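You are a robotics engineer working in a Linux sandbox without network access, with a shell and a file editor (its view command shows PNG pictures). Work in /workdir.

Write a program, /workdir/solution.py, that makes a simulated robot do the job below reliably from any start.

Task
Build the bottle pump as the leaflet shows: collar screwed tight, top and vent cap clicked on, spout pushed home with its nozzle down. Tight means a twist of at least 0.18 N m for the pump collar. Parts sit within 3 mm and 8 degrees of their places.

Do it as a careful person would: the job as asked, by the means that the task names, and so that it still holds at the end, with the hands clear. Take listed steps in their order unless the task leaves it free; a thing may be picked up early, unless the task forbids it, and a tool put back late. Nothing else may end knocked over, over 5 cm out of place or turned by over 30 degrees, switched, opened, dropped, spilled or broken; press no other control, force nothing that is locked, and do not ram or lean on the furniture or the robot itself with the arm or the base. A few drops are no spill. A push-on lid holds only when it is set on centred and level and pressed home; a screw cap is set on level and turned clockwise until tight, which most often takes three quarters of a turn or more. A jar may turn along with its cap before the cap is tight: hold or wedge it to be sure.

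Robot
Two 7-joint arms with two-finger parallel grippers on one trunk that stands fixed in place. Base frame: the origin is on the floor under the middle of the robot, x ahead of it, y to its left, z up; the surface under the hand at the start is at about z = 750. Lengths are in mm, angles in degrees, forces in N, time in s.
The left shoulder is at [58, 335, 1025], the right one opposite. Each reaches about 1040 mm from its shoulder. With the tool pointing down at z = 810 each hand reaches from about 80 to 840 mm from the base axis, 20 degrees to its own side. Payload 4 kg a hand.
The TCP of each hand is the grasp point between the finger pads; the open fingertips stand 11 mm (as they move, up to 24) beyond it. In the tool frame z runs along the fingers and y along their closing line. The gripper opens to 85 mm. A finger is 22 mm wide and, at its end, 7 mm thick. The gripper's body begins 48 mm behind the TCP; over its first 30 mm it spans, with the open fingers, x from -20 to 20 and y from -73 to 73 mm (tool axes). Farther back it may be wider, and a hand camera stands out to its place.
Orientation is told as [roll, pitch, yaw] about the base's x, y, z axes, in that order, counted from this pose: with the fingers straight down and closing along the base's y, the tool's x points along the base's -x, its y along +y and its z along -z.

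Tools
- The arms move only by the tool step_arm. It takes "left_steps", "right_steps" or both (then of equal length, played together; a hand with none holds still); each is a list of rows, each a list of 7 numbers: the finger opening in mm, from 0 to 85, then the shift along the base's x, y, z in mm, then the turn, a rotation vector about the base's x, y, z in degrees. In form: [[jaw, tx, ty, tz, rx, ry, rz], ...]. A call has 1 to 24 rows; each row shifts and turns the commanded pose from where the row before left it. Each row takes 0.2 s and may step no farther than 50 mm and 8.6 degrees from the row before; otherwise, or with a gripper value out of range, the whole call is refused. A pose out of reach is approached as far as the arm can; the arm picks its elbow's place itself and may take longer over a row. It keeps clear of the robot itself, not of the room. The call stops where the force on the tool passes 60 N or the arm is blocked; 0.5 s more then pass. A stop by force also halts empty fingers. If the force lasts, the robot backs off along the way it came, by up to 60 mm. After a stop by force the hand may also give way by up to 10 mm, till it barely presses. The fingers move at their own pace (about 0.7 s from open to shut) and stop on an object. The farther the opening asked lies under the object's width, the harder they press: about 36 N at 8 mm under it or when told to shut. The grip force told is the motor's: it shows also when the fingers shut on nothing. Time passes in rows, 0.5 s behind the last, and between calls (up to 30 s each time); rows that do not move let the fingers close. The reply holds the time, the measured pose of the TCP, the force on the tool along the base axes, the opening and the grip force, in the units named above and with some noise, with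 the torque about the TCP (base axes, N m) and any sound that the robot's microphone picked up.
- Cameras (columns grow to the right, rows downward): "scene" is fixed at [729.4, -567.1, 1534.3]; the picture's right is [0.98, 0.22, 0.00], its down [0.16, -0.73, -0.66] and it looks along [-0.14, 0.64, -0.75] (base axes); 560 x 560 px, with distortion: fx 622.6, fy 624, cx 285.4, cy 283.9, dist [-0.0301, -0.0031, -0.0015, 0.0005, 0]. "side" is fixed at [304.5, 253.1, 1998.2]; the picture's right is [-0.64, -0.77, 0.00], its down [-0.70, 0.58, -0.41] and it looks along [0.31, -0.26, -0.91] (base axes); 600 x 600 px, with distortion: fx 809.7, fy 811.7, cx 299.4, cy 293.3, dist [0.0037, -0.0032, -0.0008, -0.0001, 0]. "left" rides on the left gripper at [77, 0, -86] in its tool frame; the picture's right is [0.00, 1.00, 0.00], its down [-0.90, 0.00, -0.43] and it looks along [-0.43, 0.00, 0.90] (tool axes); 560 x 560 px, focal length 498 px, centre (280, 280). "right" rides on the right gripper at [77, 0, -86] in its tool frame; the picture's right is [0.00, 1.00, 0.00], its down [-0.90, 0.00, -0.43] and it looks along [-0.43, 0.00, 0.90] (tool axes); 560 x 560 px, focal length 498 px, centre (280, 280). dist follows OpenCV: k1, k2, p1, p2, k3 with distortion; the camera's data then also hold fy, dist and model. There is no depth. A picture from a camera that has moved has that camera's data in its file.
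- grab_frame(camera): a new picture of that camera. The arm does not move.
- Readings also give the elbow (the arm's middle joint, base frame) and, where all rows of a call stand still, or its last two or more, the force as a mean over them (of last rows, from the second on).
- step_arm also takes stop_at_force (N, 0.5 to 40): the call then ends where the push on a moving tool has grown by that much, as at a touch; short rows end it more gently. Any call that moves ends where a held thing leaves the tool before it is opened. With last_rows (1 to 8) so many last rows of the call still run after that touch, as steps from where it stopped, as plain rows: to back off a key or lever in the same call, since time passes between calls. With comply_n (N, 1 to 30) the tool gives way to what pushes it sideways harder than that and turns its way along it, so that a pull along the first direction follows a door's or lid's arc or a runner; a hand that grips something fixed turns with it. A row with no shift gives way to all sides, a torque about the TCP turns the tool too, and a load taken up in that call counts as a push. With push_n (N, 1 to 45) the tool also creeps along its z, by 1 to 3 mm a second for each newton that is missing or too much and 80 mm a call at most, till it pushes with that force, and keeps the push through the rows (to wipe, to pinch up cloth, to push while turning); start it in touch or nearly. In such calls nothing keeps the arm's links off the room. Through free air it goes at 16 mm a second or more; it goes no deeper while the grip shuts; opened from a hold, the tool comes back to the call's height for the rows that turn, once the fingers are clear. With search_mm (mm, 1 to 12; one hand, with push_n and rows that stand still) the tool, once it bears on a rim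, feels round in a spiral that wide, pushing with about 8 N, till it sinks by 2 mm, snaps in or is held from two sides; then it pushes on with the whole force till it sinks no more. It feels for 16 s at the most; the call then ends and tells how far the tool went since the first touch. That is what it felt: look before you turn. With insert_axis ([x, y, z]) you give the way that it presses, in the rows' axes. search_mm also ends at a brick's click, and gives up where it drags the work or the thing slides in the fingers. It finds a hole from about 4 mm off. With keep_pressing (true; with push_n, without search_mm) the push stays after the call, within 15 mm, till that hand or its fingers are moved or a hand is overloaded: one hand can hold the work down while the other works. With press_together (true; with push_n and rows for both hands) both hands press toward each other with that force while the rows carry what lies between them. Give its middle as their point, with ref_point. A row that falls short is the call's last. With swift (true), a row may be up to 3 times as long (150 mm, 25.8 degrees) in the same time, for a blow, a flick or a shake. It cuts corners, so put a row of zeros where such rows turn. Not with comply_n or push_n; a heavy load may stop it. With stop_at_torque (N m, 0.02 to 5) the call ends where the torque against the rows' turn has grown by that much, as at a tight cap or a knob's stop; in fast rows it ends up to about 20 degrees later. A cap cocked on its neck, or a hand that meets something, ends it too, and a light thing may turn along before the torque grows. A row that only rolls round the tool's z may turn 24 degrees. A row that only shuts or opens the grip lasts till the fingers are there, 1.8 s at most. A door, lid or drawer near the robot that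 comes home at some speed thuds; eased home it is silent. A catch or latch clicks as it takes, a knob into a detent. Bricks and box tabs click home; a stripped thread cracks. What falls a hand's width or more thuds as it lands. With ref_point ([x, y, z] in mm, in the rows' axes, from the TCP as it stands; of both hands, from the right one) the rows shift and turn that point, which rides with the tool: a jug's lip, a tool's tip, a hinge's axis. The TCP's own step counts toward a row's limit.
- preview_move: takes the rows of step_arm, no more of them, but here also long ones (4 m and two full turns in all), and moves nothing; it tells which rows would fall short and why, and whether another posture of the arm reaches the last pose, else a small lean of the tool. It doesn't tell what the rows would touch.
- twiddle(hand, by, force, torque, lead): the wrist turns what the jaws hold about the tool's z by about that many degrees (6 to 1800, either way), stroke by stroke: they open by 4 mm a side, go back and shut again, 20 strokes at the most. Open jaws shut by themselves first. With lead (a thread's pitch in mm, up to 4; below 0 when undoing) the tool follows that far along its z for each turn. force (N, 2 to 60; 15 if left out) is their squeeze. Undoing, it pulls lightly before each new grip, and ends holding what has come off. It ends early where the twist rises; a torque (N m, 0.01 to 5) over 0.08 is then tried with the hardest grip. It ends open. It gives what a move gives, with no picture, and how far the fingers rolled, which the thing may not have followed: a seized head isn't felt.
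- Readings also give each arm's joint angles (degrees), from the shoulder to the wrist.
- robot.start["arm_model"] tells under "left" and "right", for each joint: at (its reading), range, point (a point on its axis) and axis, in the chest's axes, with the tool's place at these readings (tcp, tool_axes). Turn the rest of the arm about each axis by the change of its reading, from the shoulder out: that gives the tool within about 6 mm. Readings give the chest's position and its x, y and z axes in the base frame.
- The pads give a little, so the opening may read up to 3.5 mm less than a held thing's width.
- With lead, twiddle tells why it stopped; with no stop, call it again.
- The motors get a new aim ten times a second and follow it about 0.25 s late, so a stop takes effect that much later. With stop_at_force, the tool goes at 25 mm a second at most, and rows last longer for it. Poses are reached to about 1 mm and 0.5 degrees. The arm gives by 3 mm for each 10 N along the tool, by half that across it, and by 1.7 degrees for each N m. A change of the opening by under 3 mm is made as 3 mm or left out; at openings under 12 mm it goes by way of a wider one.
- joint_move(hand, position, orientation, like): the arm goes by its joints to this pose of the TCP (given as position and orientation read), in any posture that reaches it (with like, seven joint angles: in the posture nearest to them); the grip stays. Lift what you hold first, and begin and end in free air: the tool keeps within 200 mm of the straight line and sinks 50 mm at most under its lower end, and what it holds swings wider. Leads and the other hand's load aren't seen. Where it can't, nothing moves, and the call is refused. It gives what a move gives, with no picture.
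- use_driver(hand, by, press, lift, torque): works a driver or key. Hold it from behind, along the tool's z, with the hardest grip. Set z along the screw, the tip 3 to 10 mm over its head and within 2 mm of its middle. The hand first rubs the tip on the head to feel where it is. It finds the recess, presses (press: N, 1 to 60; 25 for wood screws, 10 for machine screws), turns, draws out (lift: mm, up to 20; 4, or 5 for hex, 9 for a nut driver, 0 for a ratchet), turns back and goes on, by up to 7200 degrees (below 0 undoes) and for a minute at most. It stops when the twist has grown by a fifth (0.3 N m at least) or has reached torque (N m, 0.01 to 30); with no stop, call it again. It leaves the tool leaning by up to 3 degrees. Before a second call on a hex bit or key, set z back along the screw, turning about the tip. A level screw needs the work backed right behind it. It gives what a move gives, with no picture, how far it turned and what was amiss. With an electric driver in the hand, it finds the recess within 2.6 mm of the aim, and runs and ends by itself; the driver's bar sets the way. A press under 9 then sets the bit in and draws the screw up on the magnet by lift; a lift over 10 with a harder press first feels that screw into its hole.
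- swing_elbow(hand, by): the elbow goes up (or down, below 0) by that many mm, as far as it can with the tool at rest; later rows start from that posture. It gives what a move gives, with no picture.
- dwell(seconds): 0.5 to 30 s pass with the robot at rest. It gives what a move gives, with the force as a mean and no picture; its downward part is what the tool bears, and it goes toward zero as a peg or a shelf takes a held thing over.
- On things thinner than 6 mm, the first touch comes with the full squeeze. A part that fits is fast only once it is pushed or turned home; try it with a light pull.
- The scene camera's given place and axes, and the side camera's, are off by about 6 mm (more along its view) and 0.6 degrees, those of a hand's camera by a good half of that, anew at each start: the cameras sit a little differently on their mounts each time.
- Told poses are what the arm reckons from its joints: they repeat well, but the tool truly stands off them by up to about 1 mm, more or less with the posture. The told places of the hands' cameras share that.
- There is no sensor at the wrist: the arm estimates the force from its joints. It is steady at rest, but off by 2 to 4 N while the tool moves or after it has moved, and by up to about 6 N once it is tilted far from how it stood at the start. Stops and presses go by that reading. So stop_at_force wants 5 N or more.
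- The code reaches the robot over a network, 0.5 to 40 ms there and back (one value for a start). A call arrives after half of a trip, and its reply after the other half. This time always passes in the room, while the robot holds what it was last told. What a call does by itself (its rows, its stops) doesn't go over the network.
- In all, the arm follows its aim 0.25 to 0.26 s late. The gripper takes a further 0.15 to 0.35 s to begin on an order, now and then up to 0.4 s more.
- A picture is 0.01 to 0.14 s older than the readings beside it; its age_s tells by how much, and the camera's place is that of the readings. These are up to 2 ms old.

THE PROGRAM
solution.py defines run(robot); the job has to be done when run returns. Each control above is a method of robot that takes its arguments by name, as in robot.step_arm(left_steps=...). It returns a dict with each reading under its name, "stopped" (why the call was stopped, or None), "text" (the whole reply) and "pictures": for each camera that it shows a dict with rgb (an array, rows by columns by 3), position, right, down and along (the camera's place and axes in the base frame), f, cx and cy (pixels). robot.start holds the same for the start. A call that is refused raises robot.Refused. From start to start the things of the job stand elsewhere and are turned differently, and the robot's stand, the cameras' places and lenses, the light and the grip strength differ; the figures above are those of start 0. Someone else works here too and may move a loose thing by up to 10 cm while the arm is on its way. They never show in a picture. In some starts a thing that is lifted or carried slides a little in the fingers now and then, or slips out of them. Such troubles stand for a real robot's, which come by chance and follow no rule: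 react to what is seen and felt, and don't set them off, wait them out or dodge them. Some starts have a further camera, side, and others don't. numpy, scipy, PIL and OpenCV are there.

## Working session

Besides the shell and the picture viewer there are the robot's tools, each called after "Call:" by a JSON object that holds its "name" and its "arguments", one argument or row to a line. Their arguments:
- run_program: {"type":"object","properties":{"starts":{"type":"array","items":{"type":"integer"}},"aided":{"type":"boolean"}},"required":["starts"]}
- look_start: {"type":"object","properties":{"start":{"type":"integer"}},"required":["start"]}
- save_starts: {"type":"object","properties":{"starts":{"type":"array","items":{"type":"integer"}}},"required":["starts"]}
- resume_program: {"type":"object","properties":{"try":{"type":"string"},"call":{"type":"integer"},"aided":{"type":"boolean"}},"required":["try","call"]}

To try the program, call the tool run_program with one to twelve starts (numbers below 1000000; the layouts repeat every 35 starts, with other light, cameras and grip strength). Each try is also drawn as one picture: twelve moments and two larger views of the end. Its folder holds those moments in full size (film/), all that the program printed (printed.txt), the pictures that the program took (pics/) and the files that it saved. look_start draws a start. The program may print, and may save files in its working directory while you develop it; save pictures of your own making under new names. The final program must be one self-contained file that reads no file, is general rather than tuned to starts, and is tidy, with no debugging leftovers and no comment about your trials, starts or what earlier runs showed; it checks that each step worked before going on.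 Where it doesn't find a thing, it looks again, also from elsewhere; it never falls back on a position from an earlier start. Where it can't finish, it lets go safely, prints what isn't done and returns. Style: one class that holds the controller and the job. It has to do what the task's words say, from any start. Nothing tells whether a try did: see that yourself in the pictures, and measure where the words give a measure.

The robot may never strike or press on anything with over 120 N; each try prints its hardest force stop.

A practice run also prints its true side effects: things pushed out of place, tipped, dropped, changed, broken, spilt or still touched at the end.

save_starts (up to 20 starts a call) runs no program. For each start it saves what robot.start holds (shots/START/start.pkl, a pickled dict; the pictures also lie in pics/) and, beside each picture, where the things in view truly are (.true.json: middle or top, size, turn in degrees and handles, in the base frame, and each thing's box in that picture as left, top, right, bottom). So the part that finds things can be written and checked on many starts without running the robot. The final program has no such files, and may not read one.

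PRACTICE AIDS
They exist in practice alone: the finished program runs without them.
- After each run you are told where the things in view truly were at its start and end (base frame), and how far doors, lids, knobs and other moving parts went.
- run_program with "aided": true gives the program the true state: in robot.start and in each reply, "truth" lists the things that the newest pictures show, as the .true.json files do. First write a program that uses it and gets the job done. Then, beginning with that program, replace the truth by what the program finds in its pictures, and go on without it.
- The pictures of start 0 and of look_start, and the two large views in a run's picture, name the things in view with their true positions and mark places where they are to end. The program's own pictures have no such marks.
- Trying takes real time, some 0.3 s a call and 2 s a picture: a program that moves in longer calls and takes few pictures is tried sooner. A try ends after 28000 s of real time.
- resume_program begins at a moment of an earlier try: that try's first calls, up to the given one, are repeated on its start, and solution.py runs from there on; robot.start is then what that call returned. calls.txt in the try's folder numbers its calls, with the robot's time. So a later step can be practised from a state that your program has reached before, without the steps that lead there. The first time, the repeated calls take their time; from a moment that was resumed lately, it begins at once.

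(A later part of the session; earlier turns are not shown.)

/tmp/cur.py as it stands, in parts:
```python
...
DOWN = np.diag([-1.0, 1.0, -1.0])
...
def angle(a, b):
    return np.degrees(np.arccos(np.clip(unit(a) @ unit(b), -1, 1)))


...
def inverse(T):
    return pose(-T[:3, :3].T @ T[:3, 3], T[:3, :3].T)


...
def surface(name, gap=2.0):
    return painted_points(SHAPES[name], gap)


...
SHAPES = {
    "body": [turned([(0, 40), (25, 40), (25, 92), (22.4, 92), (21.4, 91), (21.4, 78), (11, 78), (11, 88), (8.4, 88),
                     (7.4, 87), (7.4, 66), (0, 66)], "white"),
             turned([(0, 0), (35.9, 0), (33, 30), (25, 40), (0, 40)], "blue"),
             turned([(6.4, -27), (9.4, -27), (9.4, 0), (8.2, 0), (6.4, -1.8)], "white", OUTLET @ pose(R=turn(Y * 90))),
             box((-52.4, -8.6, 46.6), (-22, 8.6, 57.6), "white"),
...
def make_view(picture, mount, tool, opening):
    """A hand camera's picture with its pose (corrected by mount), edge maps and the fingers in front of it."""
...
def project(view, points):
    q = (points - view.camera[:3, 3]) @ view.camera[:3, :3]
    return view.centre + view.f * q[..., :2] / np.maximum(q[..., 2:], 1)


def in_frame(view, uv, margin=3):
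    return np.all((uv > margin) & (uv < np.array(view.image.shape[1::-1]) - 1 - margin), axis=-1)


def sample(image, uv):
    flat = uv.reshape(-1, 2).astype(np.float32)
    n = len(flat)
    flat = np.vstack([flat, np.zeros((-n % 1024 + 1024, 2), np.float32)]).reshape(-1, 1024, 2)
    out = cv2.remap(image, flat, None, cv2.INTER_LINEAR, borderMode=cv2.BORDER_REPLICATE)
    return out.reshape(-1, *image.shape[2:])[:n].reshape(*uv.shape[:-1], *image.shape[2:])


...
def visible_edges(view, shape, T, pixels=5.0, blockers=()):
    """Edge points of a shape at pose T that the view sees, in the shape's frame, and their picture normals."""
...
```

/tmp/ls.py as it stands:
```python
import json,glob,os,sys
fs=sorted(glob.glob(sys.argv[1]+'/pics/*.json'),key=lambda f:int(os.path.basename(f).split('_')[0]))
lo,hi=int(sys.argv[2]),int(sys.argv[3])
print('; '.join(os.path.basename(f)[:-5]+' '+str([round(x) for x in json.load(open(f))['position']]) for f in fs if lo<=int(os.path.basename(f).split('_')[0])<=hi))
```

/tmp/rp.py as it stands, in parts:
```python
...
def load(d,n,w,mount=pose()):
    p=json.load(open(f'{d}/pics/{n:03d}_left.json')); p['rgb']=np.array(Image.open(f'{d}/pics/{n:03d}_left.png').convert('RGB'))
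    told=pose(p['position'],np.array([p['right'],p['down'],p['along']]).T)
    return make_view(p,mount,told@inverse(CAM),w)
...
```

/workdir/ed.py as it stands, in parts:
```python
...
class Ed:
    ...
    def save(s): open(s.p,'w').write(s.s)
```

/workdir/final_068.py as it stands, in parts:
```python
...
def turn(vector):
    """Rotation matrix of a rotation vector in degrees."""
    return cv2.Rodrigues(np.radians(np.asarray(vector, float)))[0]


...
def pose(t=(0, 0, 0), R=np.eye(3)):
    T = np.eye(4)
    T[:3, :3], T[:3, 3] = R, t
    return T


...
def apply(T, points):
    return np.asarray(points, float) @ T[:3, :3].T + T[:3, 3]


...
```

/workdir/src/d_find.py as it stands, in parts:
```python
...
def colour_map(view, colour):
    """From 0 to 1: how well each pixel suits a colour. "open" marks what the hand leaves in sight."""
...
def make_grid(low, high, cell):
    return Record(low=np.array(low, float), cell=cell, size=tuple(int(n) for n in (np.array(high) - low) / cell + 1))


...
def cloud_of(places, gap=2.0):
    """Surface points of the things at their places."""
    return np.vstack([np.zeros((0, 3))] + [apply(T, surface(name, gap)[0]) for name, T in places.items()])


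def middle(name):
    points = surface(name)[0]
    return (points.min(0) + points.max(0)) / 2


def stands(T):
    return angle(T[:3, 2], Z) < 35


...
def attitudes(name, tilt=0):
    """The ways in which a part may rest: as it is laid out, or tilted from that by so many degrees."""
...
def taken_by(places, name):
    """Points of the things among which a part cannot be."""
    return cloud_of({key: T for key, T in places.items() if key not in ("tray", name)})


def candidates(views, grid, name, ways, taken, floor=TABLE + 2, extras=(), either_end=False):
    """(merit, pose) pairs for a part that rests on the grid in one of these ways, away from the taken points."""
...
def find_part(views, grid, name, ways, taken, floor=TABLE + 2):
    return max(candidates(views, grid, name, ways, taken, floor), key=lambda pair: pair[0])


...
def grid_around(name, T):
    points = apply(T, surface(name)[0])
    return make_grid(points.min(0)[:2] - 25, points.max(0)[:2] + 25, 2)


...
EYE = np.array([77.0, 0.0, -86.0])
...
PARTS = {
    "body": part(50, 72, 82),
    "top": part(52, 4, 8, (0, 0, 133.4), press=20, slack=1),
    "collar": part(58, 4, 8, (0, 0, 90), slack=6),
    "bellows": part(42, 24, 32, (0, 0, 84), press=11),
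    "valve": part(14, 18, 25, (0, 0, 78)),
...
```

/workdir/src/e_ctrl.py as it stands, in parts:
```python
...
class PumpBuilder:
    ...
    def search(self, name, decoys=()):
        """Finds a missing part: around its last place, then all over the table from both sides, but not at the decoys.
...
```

View /tmp/m26.png

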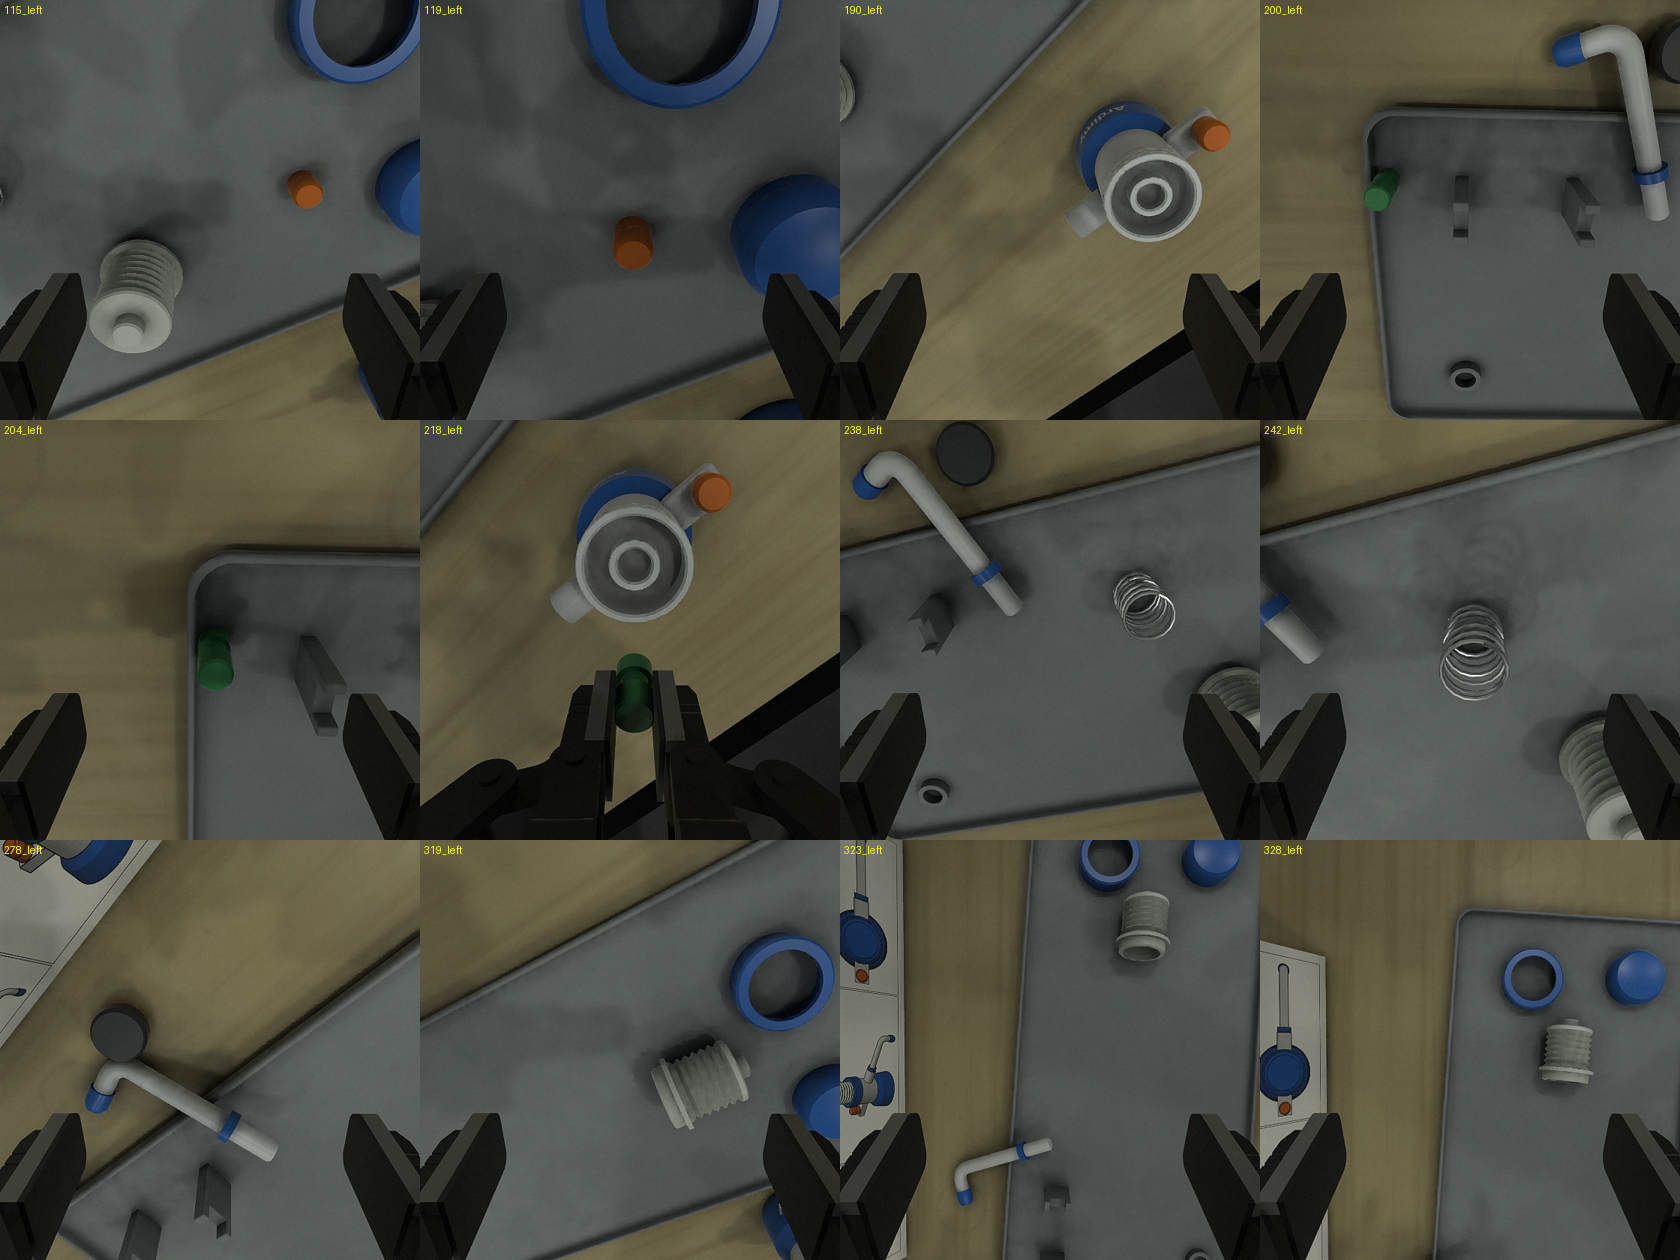

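```bash
cd /workdir && cat > /tmp/ov.py <<'E'
import sys,json,numpy as np,cv2
sys.path.insert(0,'/workdir')
import final_068 as S
d='runs/069_start26/pics/'
T=S.pose((584,147,S.TABLE),S.turn(S.Z*-92))
c=np.array([[-260,-120,9.7],[260,-120,9.7],[260,120,9.7],[-260,120,9.7],[-260,-120,9.7]])
pts=S.apply(T,np.vstack([np.linspace(a,b,200) for a,b in zip(c,c[1:])]))
ims=[]
for n in ['115','204','218','233','238','242','257','272','278','299','314','319']:
    j=json.load(open(d+n+'_left.json')); im=cv2.imread(d+n+'_left.png')
    R=np.array([j['right'],j['down'],j['along']]).T; q=(pts-j['position'])@R
    uv=q[:,:2]/q[:,2:]*j['f']+[j['cx'],j['cy']]
    for (u,v),z in zip(uv,q[:,2]):
        if z>10 and abs(u)<2000 and abs(v)<2000: cv2.circle(im,(int(u),int(v)),1,(0,0,255),-1)
    cv2.putText(im,n+' '+str(j.get('time_s','')),(5,20),0,0.7,(0,255,255),2)
    ims.append(cv2.resize(im,(400,400)))
cv2.imwrite('/tmp/m.png',np.vstack([np.hstack(ims[k:k+4]) for k in (0,4,8)]))
print(j)
E
python3 /tmp/ov.py
```

```text
{'position': [675.9, -6.7, 990.7], 'right': [-0.5033, -0.864, -0.0066], 'down': [-0.7852, 0.4542, 0.4209], 'along': [-0.3607, 0.2171, -0.9071], 'f': 498.3, 'cx': 280.0, 'cy': 280.0, 'age_s': 0.076}
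```

View /tmp/m.png

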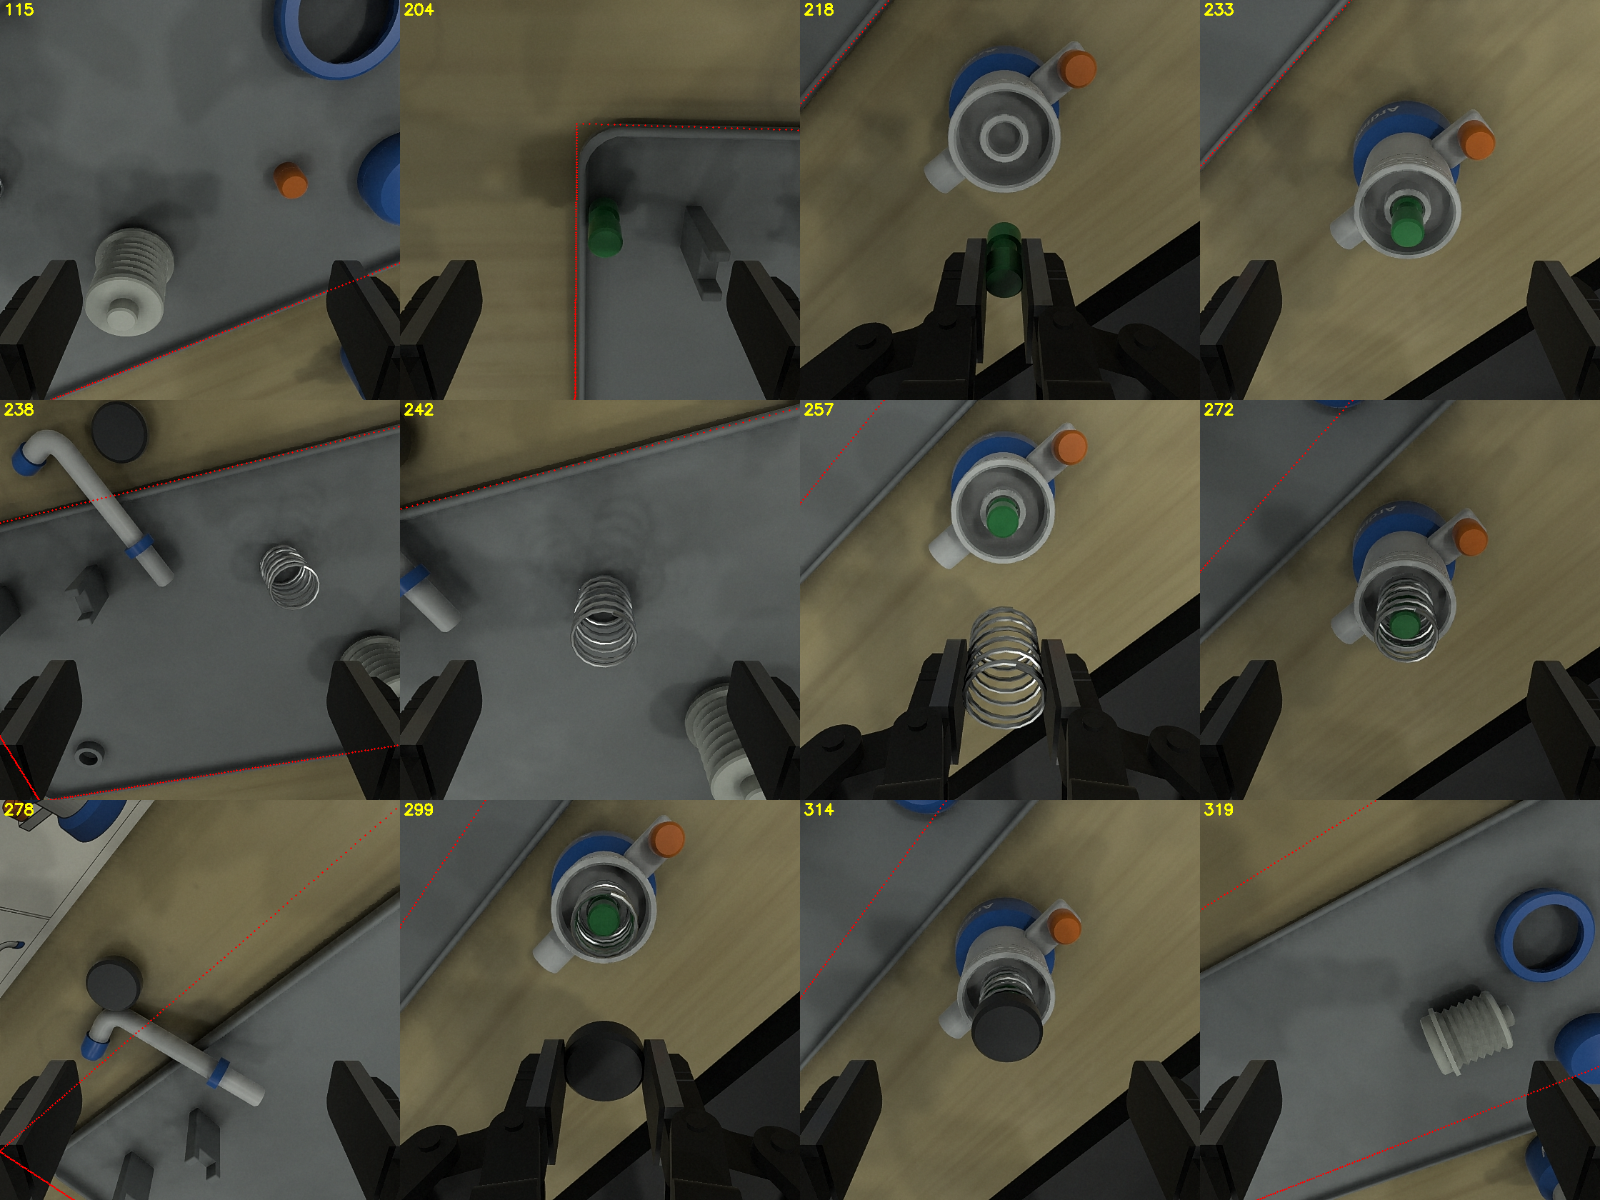

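```bash
cd /workdir && python3 /tmp/ls.py runs/069_start31 240 480; echo; python3 /tmp/ls.py runs/069_start32 100 230; ls runs | tail -60 | tr '\n' ' '; ls runs/063_start*/ -d; ls runs/063_start*/ | head -20; nproc
```

```text
240_left [488, -53, 988]; 245_left [690, 128, 975]; 249_left [738, 141, 920]; 263_left [457, -24, 1014]; 278_left [487, -53, 997]; 283_left [757, -97, 965]; 287_left [802, -72, 913]; 300_left [433, 0, 1026]; 312_left [433, 0, 1028]; 326_left [432, 1, 1027]; 339_left [433, 0, 1027]; 353_left [433, 0, 1027]; 366_left [434, 1, 1027]; 389_left [519, 258, 944]; 393_left [505, 210, 889]; 404_left [445, -32, 1005]; 419_left [460, -71, 1006]; 424_left [751, -12, 1000]; 428_left [784, 27, 946]; 441_left [699, 127, 1130]; 445_left [703, 12, 1130]; 449_left [686, 83, 977]; 453_left [630, -14, 941]; 466_left [454, -16, 1035]; 480_left [453, -18, 1035]

101_right [328, 145, 957]; 105_right [313, 53, 1002]; 114_left [575, 27, 936]; 118_left [565, -22, 883]; 134_left [469, 38, 1130]; 138_left [467, -82, 1131]; 145_right [495, -77, 918]; 149_right [571, -32, 889]; 166_left [374, -45, 983]; 173_left [374, -45, 983]; 188_left [374, -36, 971]; 198_left [281, -22, 1019]; 202_left [316, -57, 964]; 223_left [457, -17, 1020]; 227_left [423, -55, 964]
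062_start183 062_start184 062_start185 062_start186 062_start188 062_start190 062_start191 062_start192 062_start193 062_start194 063_start154 063_start175 063_start176 063_start177 063_start178 063_start179 063_start180 063_start181 063_start182 063_start185 063_start187 063_start189 064_start195 064_start197 064_start198 064_start199 064_start210 064_start211 064_start212 064_start213 064_start214 064_start215 064_start216 064_start217 065_start212 065_start216 066_start212 067_start212 068_start218 068_start219 068_start220 068_start221 068_start222 068_start223 068_start224 068_start225 068_start226 068_start227 068_start228 068_start229 069_start25 069_start26 069_start27 069_start28 069_start29 069_start30 069_start31 069_start32 069_start33 069_start34 runs/063_start154/
runs/063_start175/
runs/063_start176/
runs/063_start177/
runs/063_start178/
runs/063_start179/
runs/063_start180/
runs/063_start181/
runs/063_start182/
runs/063_start185/
runs/063_start187/
runs/063_start189/
runs/063_start154/:
calls.txt
film
film.png
log.txt
p001.pkl
p002.pkl
p003.pkl
p004.pkl
p005.pkl
p006.pkl
p007.pkl
p008.pkl
p009.pkl
p010.pkl
p011.pkl
p012.pkl
p013.pkl
p014.pkl
p015.pkl
2
```

```bash
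cd /workdir && python3 - <<'E'
from PIL import Image,ImageDraw
L=[('31',n) for n in '283 287 300 366 389 393 404 428'.split()]+[('32',n) for n in ['114','118','134','145_right']]
s=400;W=Image.new('RGB',(4*s,3*s))
for i,(r,n) in enumerate(L):
    n=n if '_' in n else n+'_left'
    im=Image.open(f'runs/069_start{r}/pics/{n}.png').convert('RGB').resize((s,s)); ImageDraw.Draw(im).text((4,4),r+' '+n,fill='yellow'); W.paste(im,((i%4)*s,(i//4)*s))
W.save('/tmp/m.png')
E
```

```text
(no output)
```

View /tmp/m.png

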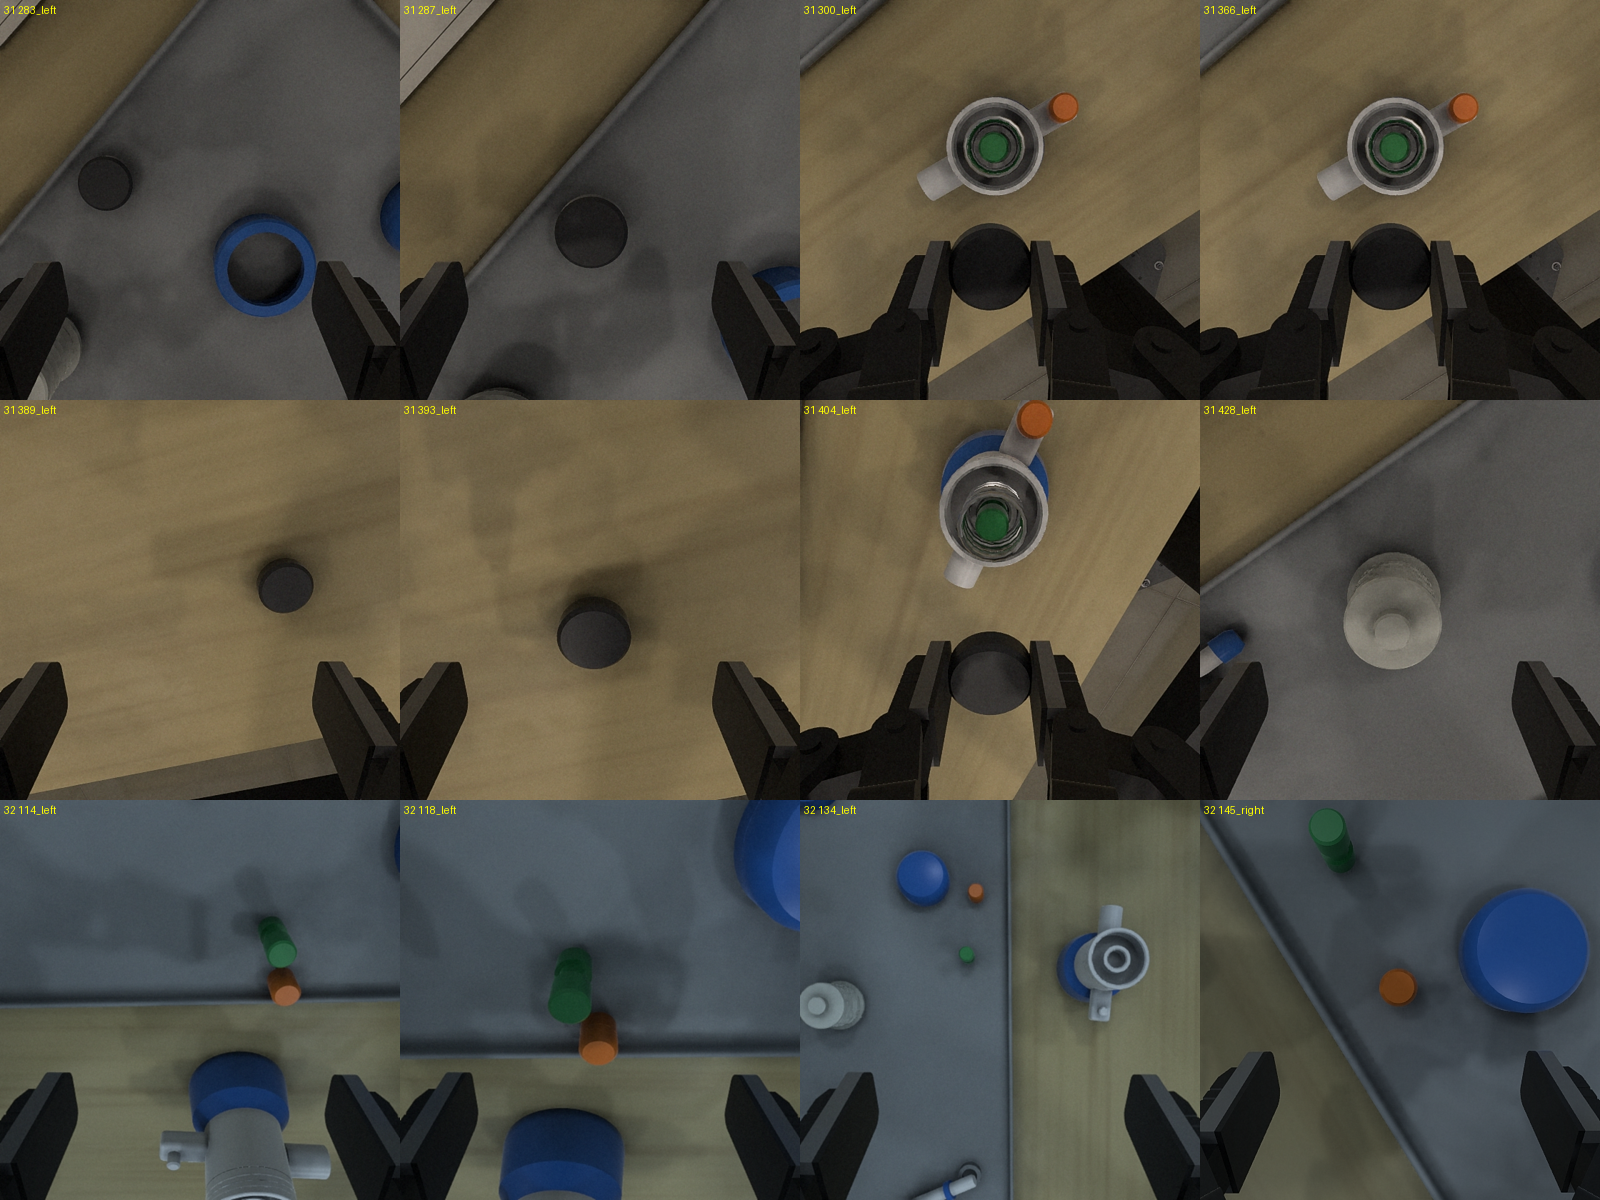

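```bash
cd /workdir && cat src/d_find.py | sed -n 1,20p; grep -n "note(" src/e_ctrl.py | head -50; sed -n 1,60p runs/063_start175/log.txt | cut -c1-140
```

```text
# ------------------------------------------------------------ finding things

TINTS = {"grey": (-0.05, 0.01), "wood": (0.05, -0.28), "orange": (0.53, -0.67), "green": (-0.68, -0.44), "blue": (-0.41, 0.49)}
TWO_ENDED = ("vent cap", "valve", "spring cap", "bellows", "collar", "top")


def colour_map(view, colour):
    """From 0 to 1: how well each pixel suits a colour. "open" marks what the hand leaves in sight."""
    if colour not in view.maps:
        level = np.log(view.image + 8)
        tint = level[..., ::2] - level[..., 1:2]
        few, plain = tint[::8, ::8].reshape(-1, 1, 2), np.array([TINTS["grey"], TINTS["wood"]])
        cast = np.zeros(2)
        for _ in range(3):
            nearest = np.argmin(((few - cast - plain) ** 2).sum(2), 1)
            cast = np.median(few[:, 0] - plain[nearest], axis=0)
        odds = {name: np.exp(-((tint - np.float32(cast + t)) ** 2).sum(2) / 0.04) + 1e-20 for name, t in TINTS.items()}
        total = sum(odds.values())
        maps = {name: odd / total for name, odd in odds.items()}
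        light = level[..., 2] - np.median(level[..., 2])
143:        note("carry", self.load.name, [round(T[2, 3] - TABLE) for T in poses]) if loaded and self.load.name == "spout" else 0
231:                note("choose", hand, "cost %.1f gap %.1f yaw %.0f tilt %.0f" % (cost, gap, bearing(-T[:3, 0]), angle(T[:3, 2], -Z)))
272:            note("survey", name, merit, T=T)
298:            note("search", name, merit, T=T)
321:        note("pump", "body", support, T=T)
348:            note("reverse", name, support, reverse[1])
351:        note("load", name, support, (inverse(view.tool) @ T - self.load.pose)[:3, 3].round(1), T=T)
370:        note("seat", name, support, merit, (inverse(body @ on_body) @ T)[:3, 3].round(1), round(angle(T[:3, 2], Z)), T=T)
386:        note("mount", "body", support, mount[:3, 3].round(1), turn_of(mount[:3, :3]).round(2), T=body)
442:            note("inspect", name, merit, T=T)
448:        note("both", name, T=self.places[name])
512:        note("grip", name, self.width(hand), self.state[hand + "_gripper_force"], "short %.1f" % ((goal[:3, 3] - self.tool(hand)[:3, 3]) @ goal[:3, 2]), "tips %.1f" % (apply(self.tool(hand), Z * fingertip(spec.width))[2] - TABLE), "axis %.1f" % (apply(T, (58, 0, 0))[2] - TABLE))
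553:        note("laid", name, (apply(T, surface(name)[0])[:, 2].min() - TABLE).round(1), truth=name)
604:        note("steady", self.width("right"), self.state["right_joint angles"])
741:            note("down", name, "gap %.1f" % gap, self.heard, self.force(hand), truth=name)
747:                note("eased", name, idle, self.force(hand), truth="body")
809:                note("stroke", round(turned), bool(stopped), felt.round(2), "h %.1f" % height, truth="collar")
851:            note("plug", T[:3, 3].round(1), self.force(hand))
884:        note("spout", "spout", support, T[:3, 3].round(1), "roll %.1f" % roll, T=self.outlet() @ T)
902:                note("bear", wanted, felt)
962:                note("TROUBLE", trouble, picture=True)
985:                note("STEP", steps[k][0])
[0 p0 0s] STEP survey the table
[26 p5 33s] survey body 0.33 err [2.8 0.2 2.7] tilt 1/0
[26 p5 33s] survey top 0.63 err [3.  0.3 2.6] tilt 2/0
[26 p5 33s] survey collar 0.45 err [2.7 0.4 4.2] tilt 1/0
[26 p5 33s] survey bellows 0.36 err [2.9 0.6 2.4] tilt 1/0
[26 p5 33s] survey valve 0.43 err [3.2 0.6 1.9] tilt 1/0
[26 p5 33s] survey vent cap 0.43 err [3.1 0.4 2.6] tilt 2/0
[26 p5 33s] survey spout 0.52 err [2.5 0.1 2. ] tilt 91/95
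[26 p5 33s] survey spring cap 0.31 err [4.6 0.3 2.5] tilt 3/0
[26 p5 33s] survey spring 0.24 err [3.7 0.2 1.6] tilt 1/0
[26 p5 33s] leaflet [ 8. -2.]
[26 p5 33s] STEP stand the body between the arms
[29 p5 50s] choose right cost 1.6 gap 11.5 yaw 135 tilt 1
[33 p6 54s] inspect body 0.36 err [ 3.1  2.6 -2.5] tilt 0/0
[37 p7 57s] inspect body 0.29 err [ 2.3  3.2 -2.8] tilt 0/0
[37 p7 57s] flat body 0.67 0.53 beyond -60 err [ 3.  2. -0.] tilt 0/0
[37 p7 57s] both body err [ 3.  2. -0.] tilt 0/0
[38 p7 57s] choose right cost 1.6 gap 11.5 yaw 135 tilt 0
[44 p7 66s] grip body 49.20 28.90 short 0.6
[46 p7 67s] choose right cost 0.6 gap 72.5 yaw -59 tilt 0
[49 p7 74s]    stop stopped in row 6 (right hand): the force on the tool changed by as much as was asked; the commanded pose now l
[49 p7 74s] laid body -0.20 ([750.0, 842.0], -94.0)
[54 p7 80s] choose left cost 0.0 gap 11.5 yaw 135 tilt 0
[58 p8 84s] inspect body 0.38 err [-0.2 -0.6  2.7] tilt 0/0
[60 p8 87s]    MOVED pump body [-38. -71.   0.] to [393. -72. 796.] tilt 0 yaw -94.00 -93.00
[61 p8 87s]    MOVED pump body [ -8. -15.   0.] to [385. -87. 796.] tilt 0 yaw -93.00 -93.00
[62 p9 87s] inspect body 0.01 err [21.8  8.3  1.4] tilt 4/0
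[62 p9 87s] TROUBLE the body does not stand as it was set down
[70 p11 94s] search body 0.35 err [1.6 0.6 2.1] tilt 1/0
[71 p11 94s] choose left cost 0.0 gap 11.5 yaw 135 tilt 0
[75 p12 102s] inspect body 0.34 err [-0.3 -0.3  1.9] tilt 1/0
[79 p13 105s] inspect body 0.33 err [-0.7 -0.3  2.4] tilt 0/0
[79 p13 105s] flat body 0.69 0.53 beyond 189 err [-1.4 -0.2  0.2] tilt 0/0
[79 p13 105s] both body err [-1.4 -0.2  0.2] tilt 0/0
[80 p13 105s] choose left cost 0.0 gap 11.5 yaw 135 tilt 0
[87 p13 115s] grip body 50.10 31.90 short 0.7
[89 p13 116s] choose left cost 2.0 gap 72.7 yaw 134 tilt 0
[92 p13 120s]    stop stopped in row 6 (left hand): the force on the tool changed by as much as was asked; the commanded pose now li
[92 p13 120s] laid body -0.20 ([750.0, 842.0], -94.0)
[95 p13 122s] choose left cost 0.1 gap 10.5 yaw 165 tilt 0
[99 p14 125s] inspect body 0.33 err [-0.2 -0.5  2.2] tilt 0/0
[103 p15 128s] inspect body 0.26 err [-0.3 -0.6  2.4] tilt 0/0
[103 p15 128s] flat body 0.72 0.53 beyond 142 err [-1.5 -0.8  0.2] tilt 0/0
[103 p15 128s] both body err [-1.5 -0.8  0.2] tilt 0/0
[103 p15 128s] STEP set up the left camera
[119 p19 146s] mount body 0.74 [-1.3 -1.7  1.8] [ 0.    0.38 -0.11] err [ 0.5 -0.9  0.2] tilt 0/0
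[119 p19 146s] STEP set up the right camera
[137 p23 171s] mount body 0.73 [ 2.6 -0.4 -2.9] [-0.4   0.33 -0.36] err [-0.4  0.4  0.2] tilt 0/0
[137 p23 171s] STEP click the vent cap on
[140 p23 182s] choose left cost 2.2 gap 5.2 yaw 105 tilt 3
[144 p24 186s] inspect vent cap 0.67 err [ 0.3 -1.2  1.7] tilt 1/0
[148 p25 189s] inspect vent cap 0.70 err [ 0.6 -1.2  0.8] tilt 1/0
[148 p25 189s] flat vent cap 0.82 0.82 beyond -90 err [ 0.5 -0.7 -0. ] tilt 0/0
[148 p25 189s] both vent cap err [ 0.5 -0.7 -0. ] tilt 0/0
[149 p25 189s] choose left cost 2.8 gap 5.6 yaw -120 tilt 0
[157 p25 205s] grip vent cap 15.90 29.30 short -0.5
[159 p25 206s] choose left cost 0.4 gap 4.0 yaw 84 tilt 0
[164 p26 213s] load vent cap 0.86 [-1.1 -0.5  0.1] err [ 0.4 -0.2  0.1] tilt 1/1
[164 p26 213s] pump body 0.75 err [ 0.6 -0.8  0.2] tilt 0/0
[168 p26 223s] steady 19.50 [-46.5, 91.9, -66.0, 121.8, 23.5, 6.9, 83.7]
```

```bash
cd /workdir && cat > /tmp/off.py <<'E'
import sys,re,pickle,glob,json,time,numpy as np,cv2
sys.path.insert(0,'/workdir')
from types import SimpleNamespace as Record
src=''.join(open(f).read() for f in sorted(glob.glob('/workdir/src/[a-e]_*.py')))
exec(src)
def note(*a,**k): pass
def TN(name): return name if name in('vent cap','spring cap') else 'pump '+name
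def load(run,n):
    d=pickle.load(open(f'{run}/p{n:03d}.pkl','rb')); p=dict(d['p']); p['rgb']=cv2.imdecode(p['rgb'],1); h=d['hand']; l=d['l']
    R=Rotation.from_euler('xyz',l[h+'_orientation'],degrees=True).as_matrix()
    d['view']=make_view(p,d['mount'][h],pose(l[h+'_position'],R@DOWN),l[h+'_gripper_width']); return d
def raw(run,n,hand='left',opening=85):
    j=json.load(open(f'{run}/pics/{n}_{hand}.json')); j['rgb']=cv2.imread(f'{run}/pics/{n}_{hand}.png')[...,::-1].copy()
    C=pose(j['position'],np.array([j['right'],j['down'],j['along']]).T)
    M=pose(EYE,np.array([[0,1,0],[-.903,0,-.43],[-.43,0,.903]]).T)
    return make_view(j,pose(),C@inverse(M),opening)
def pairs(run):
    L=open(run+'/log.txt').read().splitlines(); ins=[]
    for s in L:
        m=re.match(r'\[\d+ p(\d+) \d+s\] (inspect|both) ([a-z ]+?) (?:[\d.]+ )?(err|at)',s)
        if m and m[2]=='inspect': ins.append(int(m[1]))
        elif m: yield m[3],ins[-2:]
E
cat > /tmp/t1.py <<'E'
exec(open('/tmp/off.py').read())
def test(views,name,T,taken):
    out=[]
    for ways in ([T[:3,:3]],attitudes(name,90)):
        c=[(m,U) for m,U in candidates(views,grid_around(name,T),name,ways,taken) if stands(U)==(len(ways)==1)]
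        m,U=max(c,key=lambda p:p[0],default=(0,T))
        out+= [m,m*np.sqrt(sum(len(visible_edges(v,SHAPES[name],U)[0]) for v in views))]
    return np.round(out,2)
if sys.argv[1]=='0':
    r='/workdir/runs/069_start25'; v=[raw(r,'233'),raw(r,'238')]
    m,T=find_part(v[-1:],make_grid((400,130),(500,230),2),'valve',attitudes('valve'),cloud_of({})); print(m,T[:3,3],angle(T[:3,2],Z))
    print('25 valve',test(v,'valve',T,cloud_of({})),test(v[:1],'valve',T,cloud_of({})))
for run in sorted(glob.glob('/workdir/runs/063_start*'))[int(sys.argv[1])::2]:
    for name,(a,b) in pairs(run):
        if name in('spout','body'): continue
        A,B=load(run,a),load(run,b); T=B['places'][name]; t=time.time()
        if not stands(T): T=pose(np.r_[apply(T,middle(name))[:2],753])
        things={**B['places'],**{k:B['places']['body']@U for k,U in B['fitted'].items()}}
        o=test([A['view'],B['view']],name,T,taken_by(things,name))
        print(run[-3:],name,'tilt',B['tr'][TN(name)]['tilt'],o,'ratio %.2f %.2f'%(o[2]/o[0],o[3]/o[1]),'%.1fs'%(time.time()-t),flush=True)
E
(OMP_NUM_THREADS=1 python3 /tmp/t1.py 0 > /tmp/o0.txt 2>&1 & OMP_NUM_THREADS=1 python3 /tmp/t1.py 1 > /tmp/o1.txt 2>&1; wait); head -2 /tmp/o0.txt; cat /tmp/o0.txt /tmp/o1.txt | grep ratio | awk '{print $(NF-2), $0}' | sort -rn | head -24 | cut -d' ' -f2-; cat /tmp/o?.txt | grep -c ratio
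```

```text
0.186577120889883 [467.0024316  186.89677981 754.43337501] 10.208312145252735
25 valve [0.13 1.93 0.47 7.74] [0.13 1.33 0.6  6.33]
182 spring cap tilt 45 [0.14 2.12 0.12 1.89] ratio 0.86 0.89 1.4s
189 spring tilt 0 [0.21 5.44 0.17 4.52] ratio 0.81 0.83 2.0s
179 spring tilt 0 [0.3  8.09 0.23 6.08] ratio 0.77 0.75 2.3s
182 spring tilt 0 [0.32 8.51 0.24 6.4 ] ratio 0.75 0.75 2.0s
187 spring tilt 0 [0.27 7.06 0.2  5.32] ratio 0.74 0.75 2.1s
154 spring tilt 0 [0.24 6.31 0.17 4.56] ratio 0.71 0.72 2.2s
178 spring tilt 0 [0.27 7.09 0.19 5.  ] ratio 0.70 0.71 2.2s
176 spring tilt 0 [0.29 7.83 0.2  5.33] ratio 0.69 0.68 2.0s
181 spring tilt 0 [0.3  7.88 0.2  5.25] ratio 0.67 0.67 2.2s
177 spring tilt 0 [0.31 8.13 0.16 4.19] ratio 0.52 0.52 2.1s
179 vent cap tilt 0 [0.6  7.5  0.28 3.05] ratio 0.47 0.41 1.0s
175 spring tilt 0 [0.3  8.03 0.14 3.68] ratio 0.47 0.46 2.1s
185 vent cap tilt 0 [0.57 7.01 0.26 3.04] ratio 0.46 0.43 1.0s
185 spring tilt 0 [0.29 7.58 0.13 3.39] ratio 0.45 0.45 2.3s
189 spring cap tilt 19 [0.36 5.42 0.16 3.19] ratio 0.44 0.59 1.3s
189 spring cap tilt 0 [0.54 8.33 0.23 3.44] ratio 0.43 0.41 1.2s
177 vent cap tilt 0 [0.62 7.57 0.26 2.99] ratio 0.42 0.39 1.1s
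154 spring cap tilt 19 [0.46 7.03 0.19 2.93] ratio 0.41 0.42 1.2s
182 vent cap tilt 0 [0.62 7.67 0.25 2.82] ratio 0.40 0.37 0.9s
175 spring cap tilt 0 [0.56 8.5  0.22 3.38] ratio 0.39 0.40 1.5s
178 vent cap tilt 0 [0.52 6.41 0.19 1.98] ratio 0.37 0.31 1.0s
178 spring cap tilt 0 [0.51 7.72 0.19 2.9 ] ratio 0.37 0.38 1.5s
187 vent cap tilt 0 [0.69 8.47 0.25 2.86] ratio 0.36 0.34 1.0s
180 vent cap tilt 0 [0.62 7.41 0.22 2.51] ratio 0.35 0.34 1.0s
89
```

```bash
cd /workdir && cat > /tmp/t2.py <<'E'
exec(open('/tmp/off.py').read())
def wide(name,T,m=120):
    points = apply(T, surface(name)[0])
    return make_grid(points.min(0)[:2] - m, points.max(0)[:2] + m, 2.5)
def shows(view,name,T):
    uv=project(view,apply(T,surface(name,6.0)[0]))
    return np.mean(in_frame(view,uv)*sample(colour_map(view,'open'),uv))
def check(tag,views,D,skip):
    things={**D['places'],**{k:D['places']['body']@U for k,U in D['fitted'].items()}}
    for name in PARTS:
        if name in D['places'] and name not in('body',skip) and TN(name) in D['tr']:
            T=D['places'][name]; t=time.time(); taken=taken_by(things,name)
            if np.linalg.norm((apply(T,middle(name))-views[-1].camera[:3,3])[:2])>330 and skip: continue
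            s=max(shows(v,name,T) for v in views)
            m,U=find_part(views,wide(name,T),name,attitudes(name),taken); dt=time.time()-t
            true=np.array(D['tr'][TN(name)]['centre'])
            m2=find_part(views,wide(name,T),name,attitudes(name),np.vstack([taken,apply(T,surface(name)[0])]))[0] if not skip else 0
            print(tag,name.replace(' ','_'),'shows %.2f merit %.2f shift %.0f err %.0f false %.2f %.1fs'%(s,m,np.linalg.norm((apply(U,middle(name))-apply(T,middle(name)))[:2]),np.linalg.norm((apply(U,middle(name))-true)[:2]),m2,dt),flush=True)
for run in sorted(glob.glob('/workdir/runs/063_start*'))[int(sys.argv[1])::2]:
    D=load(run,6); check(run[-3:]+' over',[load(run,2)['view'],load(run,4)['view']],D,None)
    for name,(a,b) in list(pairs(run))[2:]:
        if name in('spout','body','top'): continue
        A,B=load(run,a),load(run,b)
        check(run[-3:]+' p%d'%b,[A['view'],B['view']],B,name)
E
(OMP_NUM_THREADS=1 timeout 500 python3 /tmp/t2.py 0 > /tmp/o0.txt 2>&1 & OMP_NUM_THREADS=1 timeout 500 python3 /tmp/t2.py 1 > /tmp/o1.txt 2>&1; wait); cat /tmp/o?.txt > /tmp/o.txt; wc -l /tmp/o.txt; python3 - <<'E'
import numpy as np,collections
R=[l.split() for l in open('/tmp/o.txt') if 'shows' in l]
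for kind in ('over','p'):
  for n in sorted({r[2] for r in R}):
    a=np.array([[float(r[k].rstrip('s')) for k in (4,6,8,10,12,13)] for r in R if r[2]==n and r[1].startswith(kind)])
    if not len(a): continue
    good=a[:,3]<12; vis=a[:,0]>0.95
    print(kind,n,len(a),'visible',vis.sum(),'lowest merits',np.sort(a[vis,1])[:3],'wrong-place merits',np.sort(a[~good,1])[::-1][:4],'false',np.sort(a[:,4])[::-1][:3],'t %.1f'%a[:,5].mean())
E
```

```text
381 /tmp/o.txt
over bellows 12 visible 12 lowest merits [0.31 0.34 0.34] wrong-place merits [] false [0.09 0.05 0.05] t 0.7
over collar 12 visible 9 lowest merits [0.43 0.46 0.5 ] wrong-place merits [] false [0.62 0.61 0.56] t 0.1
over spout 12 visible 11 lowest merits [0.32 0.43 0.43] wrong-place merits [0.21] false [0.51 0.45 0.41] t 1.5
over spring 11 visible 11 lowest merits [0.18 0.22 0.23] wrong-place merits [] false [0.41 0.38 0.36] t 0.2
over spring_cap 12 visible 12 lowest merits [0.37 0.39 0.45] wrong-place merits [] false [0.43 0.31 0.29] t 0.3
over top 12 visible 10 lowest merits [0.48 0.51 0.61] wrong-place merits [] false [0.32 0.3  0.3 ] t 0.6
over valve 12 visible 11 lowest merits [0.23 0.35 0.4 ] wrong-place merits [] false [0.28 0.27 0.24] t 0.1
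over vent_cap 12 visible 10 lowest merits [0.32 0.41 0.42] wrong-place merits [0.] false [0.29 0.26 0.24] t 0.1
p bellows 46 visible 4 lowest merits [0.2  0.23 0.28] wrong-place merits [0.05 0.04 0.03 0.03] false [0. 0. 0.] t 1.0
p collar 45 visible 6 lowest merits [0.34 0.35 0.36] wrong-place merits [0.03 0.01 0.01 0.01] false [0. 0. 0.] t 0.5
p spout 70 visible 5 lowest merits [0.36 0.4  0.43] wrong-place merits [0.24 0.08 0.07 0.07] false [0. 0. 0.] t 1.8
p spring 22 visible 3 lowest merits [0.3  0.3  0.39] wrong-place merits [0.04 0.03 0.02 0.02] false [0. 0. 0.] t 0.7
p spring_cap 35 visible 5 lowest merits [0.46 0.48 0.59] wrong-place merits [0.23 0.21 0.2  0.19] false [0. 0. 0.] t 0.4
p top 56 visible 13 lowest merits [0.39 0.42 0.5 ] wrong-place merits [0.19 0.18 0.18 0.15] false [0. 0. 0.] t 0.9
p valve 12 visible 6 lowest merits [0.42 0.42 0.45] wrong-place merits [0.04 0.   0.   0.  ] false [0. 0. 0.] t 0.4
```

```bash
cd /workdir && grep -E "over (spout|vent_cap)" /tmp/o.txt | awk '$11>11'; python3 - <<'E'
import glob,re,collections,numpy as np
C=collections.Counter(); seen=set()
for f in sorted(glob.glob('runs/*/log.txt')):
    step=None; first=True
    for s in open(f):
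        m=re.search(r'STEP (.*)',s)
        if m: step=m[1]
        m=re.search(r'MOVED ([a-z ]+) \[\s*(-?[\d.]+)\s+(-?[\d.]+)\s+(-?[\d.]+)\s*\].*tilt (\d+)',s)
        if m and first and np.hypot(float(m[2]),float(m[3]))>20 and abs(float(m[4]))<7:
            first=False; key=(f.split('_start')[1],m[1],step)
            if key not in seen: seen.add(key); C[(m[1],step)]+=1
for k,v in sorted(C.items()): print(v,k)
E
```

```text
176 over spout shows 0.64 merit 0.21 shift 1 err 396 false 0.20 1.0s
182 over vent_cap shows 0.00 merit 0.00 shift 118 err 117 false 0.00 0.2sTraceback (most recent call last):
  File "<stdin>", line 12, in <module>
TypeError: '<' not supported between instances of 'str' and 'NoneType'
```

```bash
cd /workdir && grep -n -E "survey spout|spout" runs/063_start176/log.txt | head -8 | cut -c1-140; python3 - <<'E'
import glob,re,collections,numpy as np
C=collections.Counter(); seen=set()
for f in sorted(glob.glob('runs/*/log.txt')):
    step=None; first=True
    for s in open(f):
        m=re.search(r'STEP (.*)',s)
        if m: step=m[1]
        m=re.search(r'MOVED ([a-z ]+) \[\s*(-?[\d.]+)\s+(-?[\d.]+)\s+(-?[\d.]+)\s*\].*tilt (\d+)',s)
        if m and first and np.hypot(float(m[2]),float(m[3]))>20 and abs(float(m[4]))<7:
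            first=False; key=(f.split('_start')[1],m[1],step)
            if key not in seen: seen.add(key); C[(m[1],str(step))]+=1
for k,v in sorted(C.items()): print(v,k)
E
```

```text
8:[26 p5 31s] survey spout 0.22 err [ 296.6 -263.7  -14. ] tilt 124/0
182:[483 p53 634s] STEP push the spout home, nozzle down
186:[493 p55 650s] TROUBLE there is no way to take hold of the spout
187:[506 p57 668s] search spout 0.01 err [ 310.2 -253.4   -8.1] tilt 8/0
188:[518 p60 681s] search spout 0.31 err [ 0.2 -1.   2.9] tilt 3/0
192:[533 p63 707s] inspect spout 0.49 err [ 0.7 -1.7 -0.4] tilt 0/0
193:[537 p64 711s] inspect spout 0.35 err [ 0.4 -2.   0.2] tilt 2/0
194:[537 p64 711s] both spout err [ 0.4 -2.   0.2] tilt 2/0
1 ('pump bellows', 'put the spring in')
2 ('pump body', 'click the vent cap on')
1 ('pump body', 'put the spring cap on')
3 ('pump body', 'set up the left camera')
18 ('pump body', 'stand the body between the arms')
3 ('pump collar', 'put the collar on')
1 ('pump kit tray', 'push the spout home, nozzle down')
1 ('pump spout', 'None')
1 ('pump spout', 'push the spout home, nozzle down')
1 ('pump spring', 'click the vent cap on')
5 ('pump spring', 'put the spring in')
4 ('pump top', 'click the top on')
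1 ('pump valve', 'put the valve in')
5 ('spring cap', 'put the spring cap on')
2 ('vent cap', 'click the vent cap on')
```

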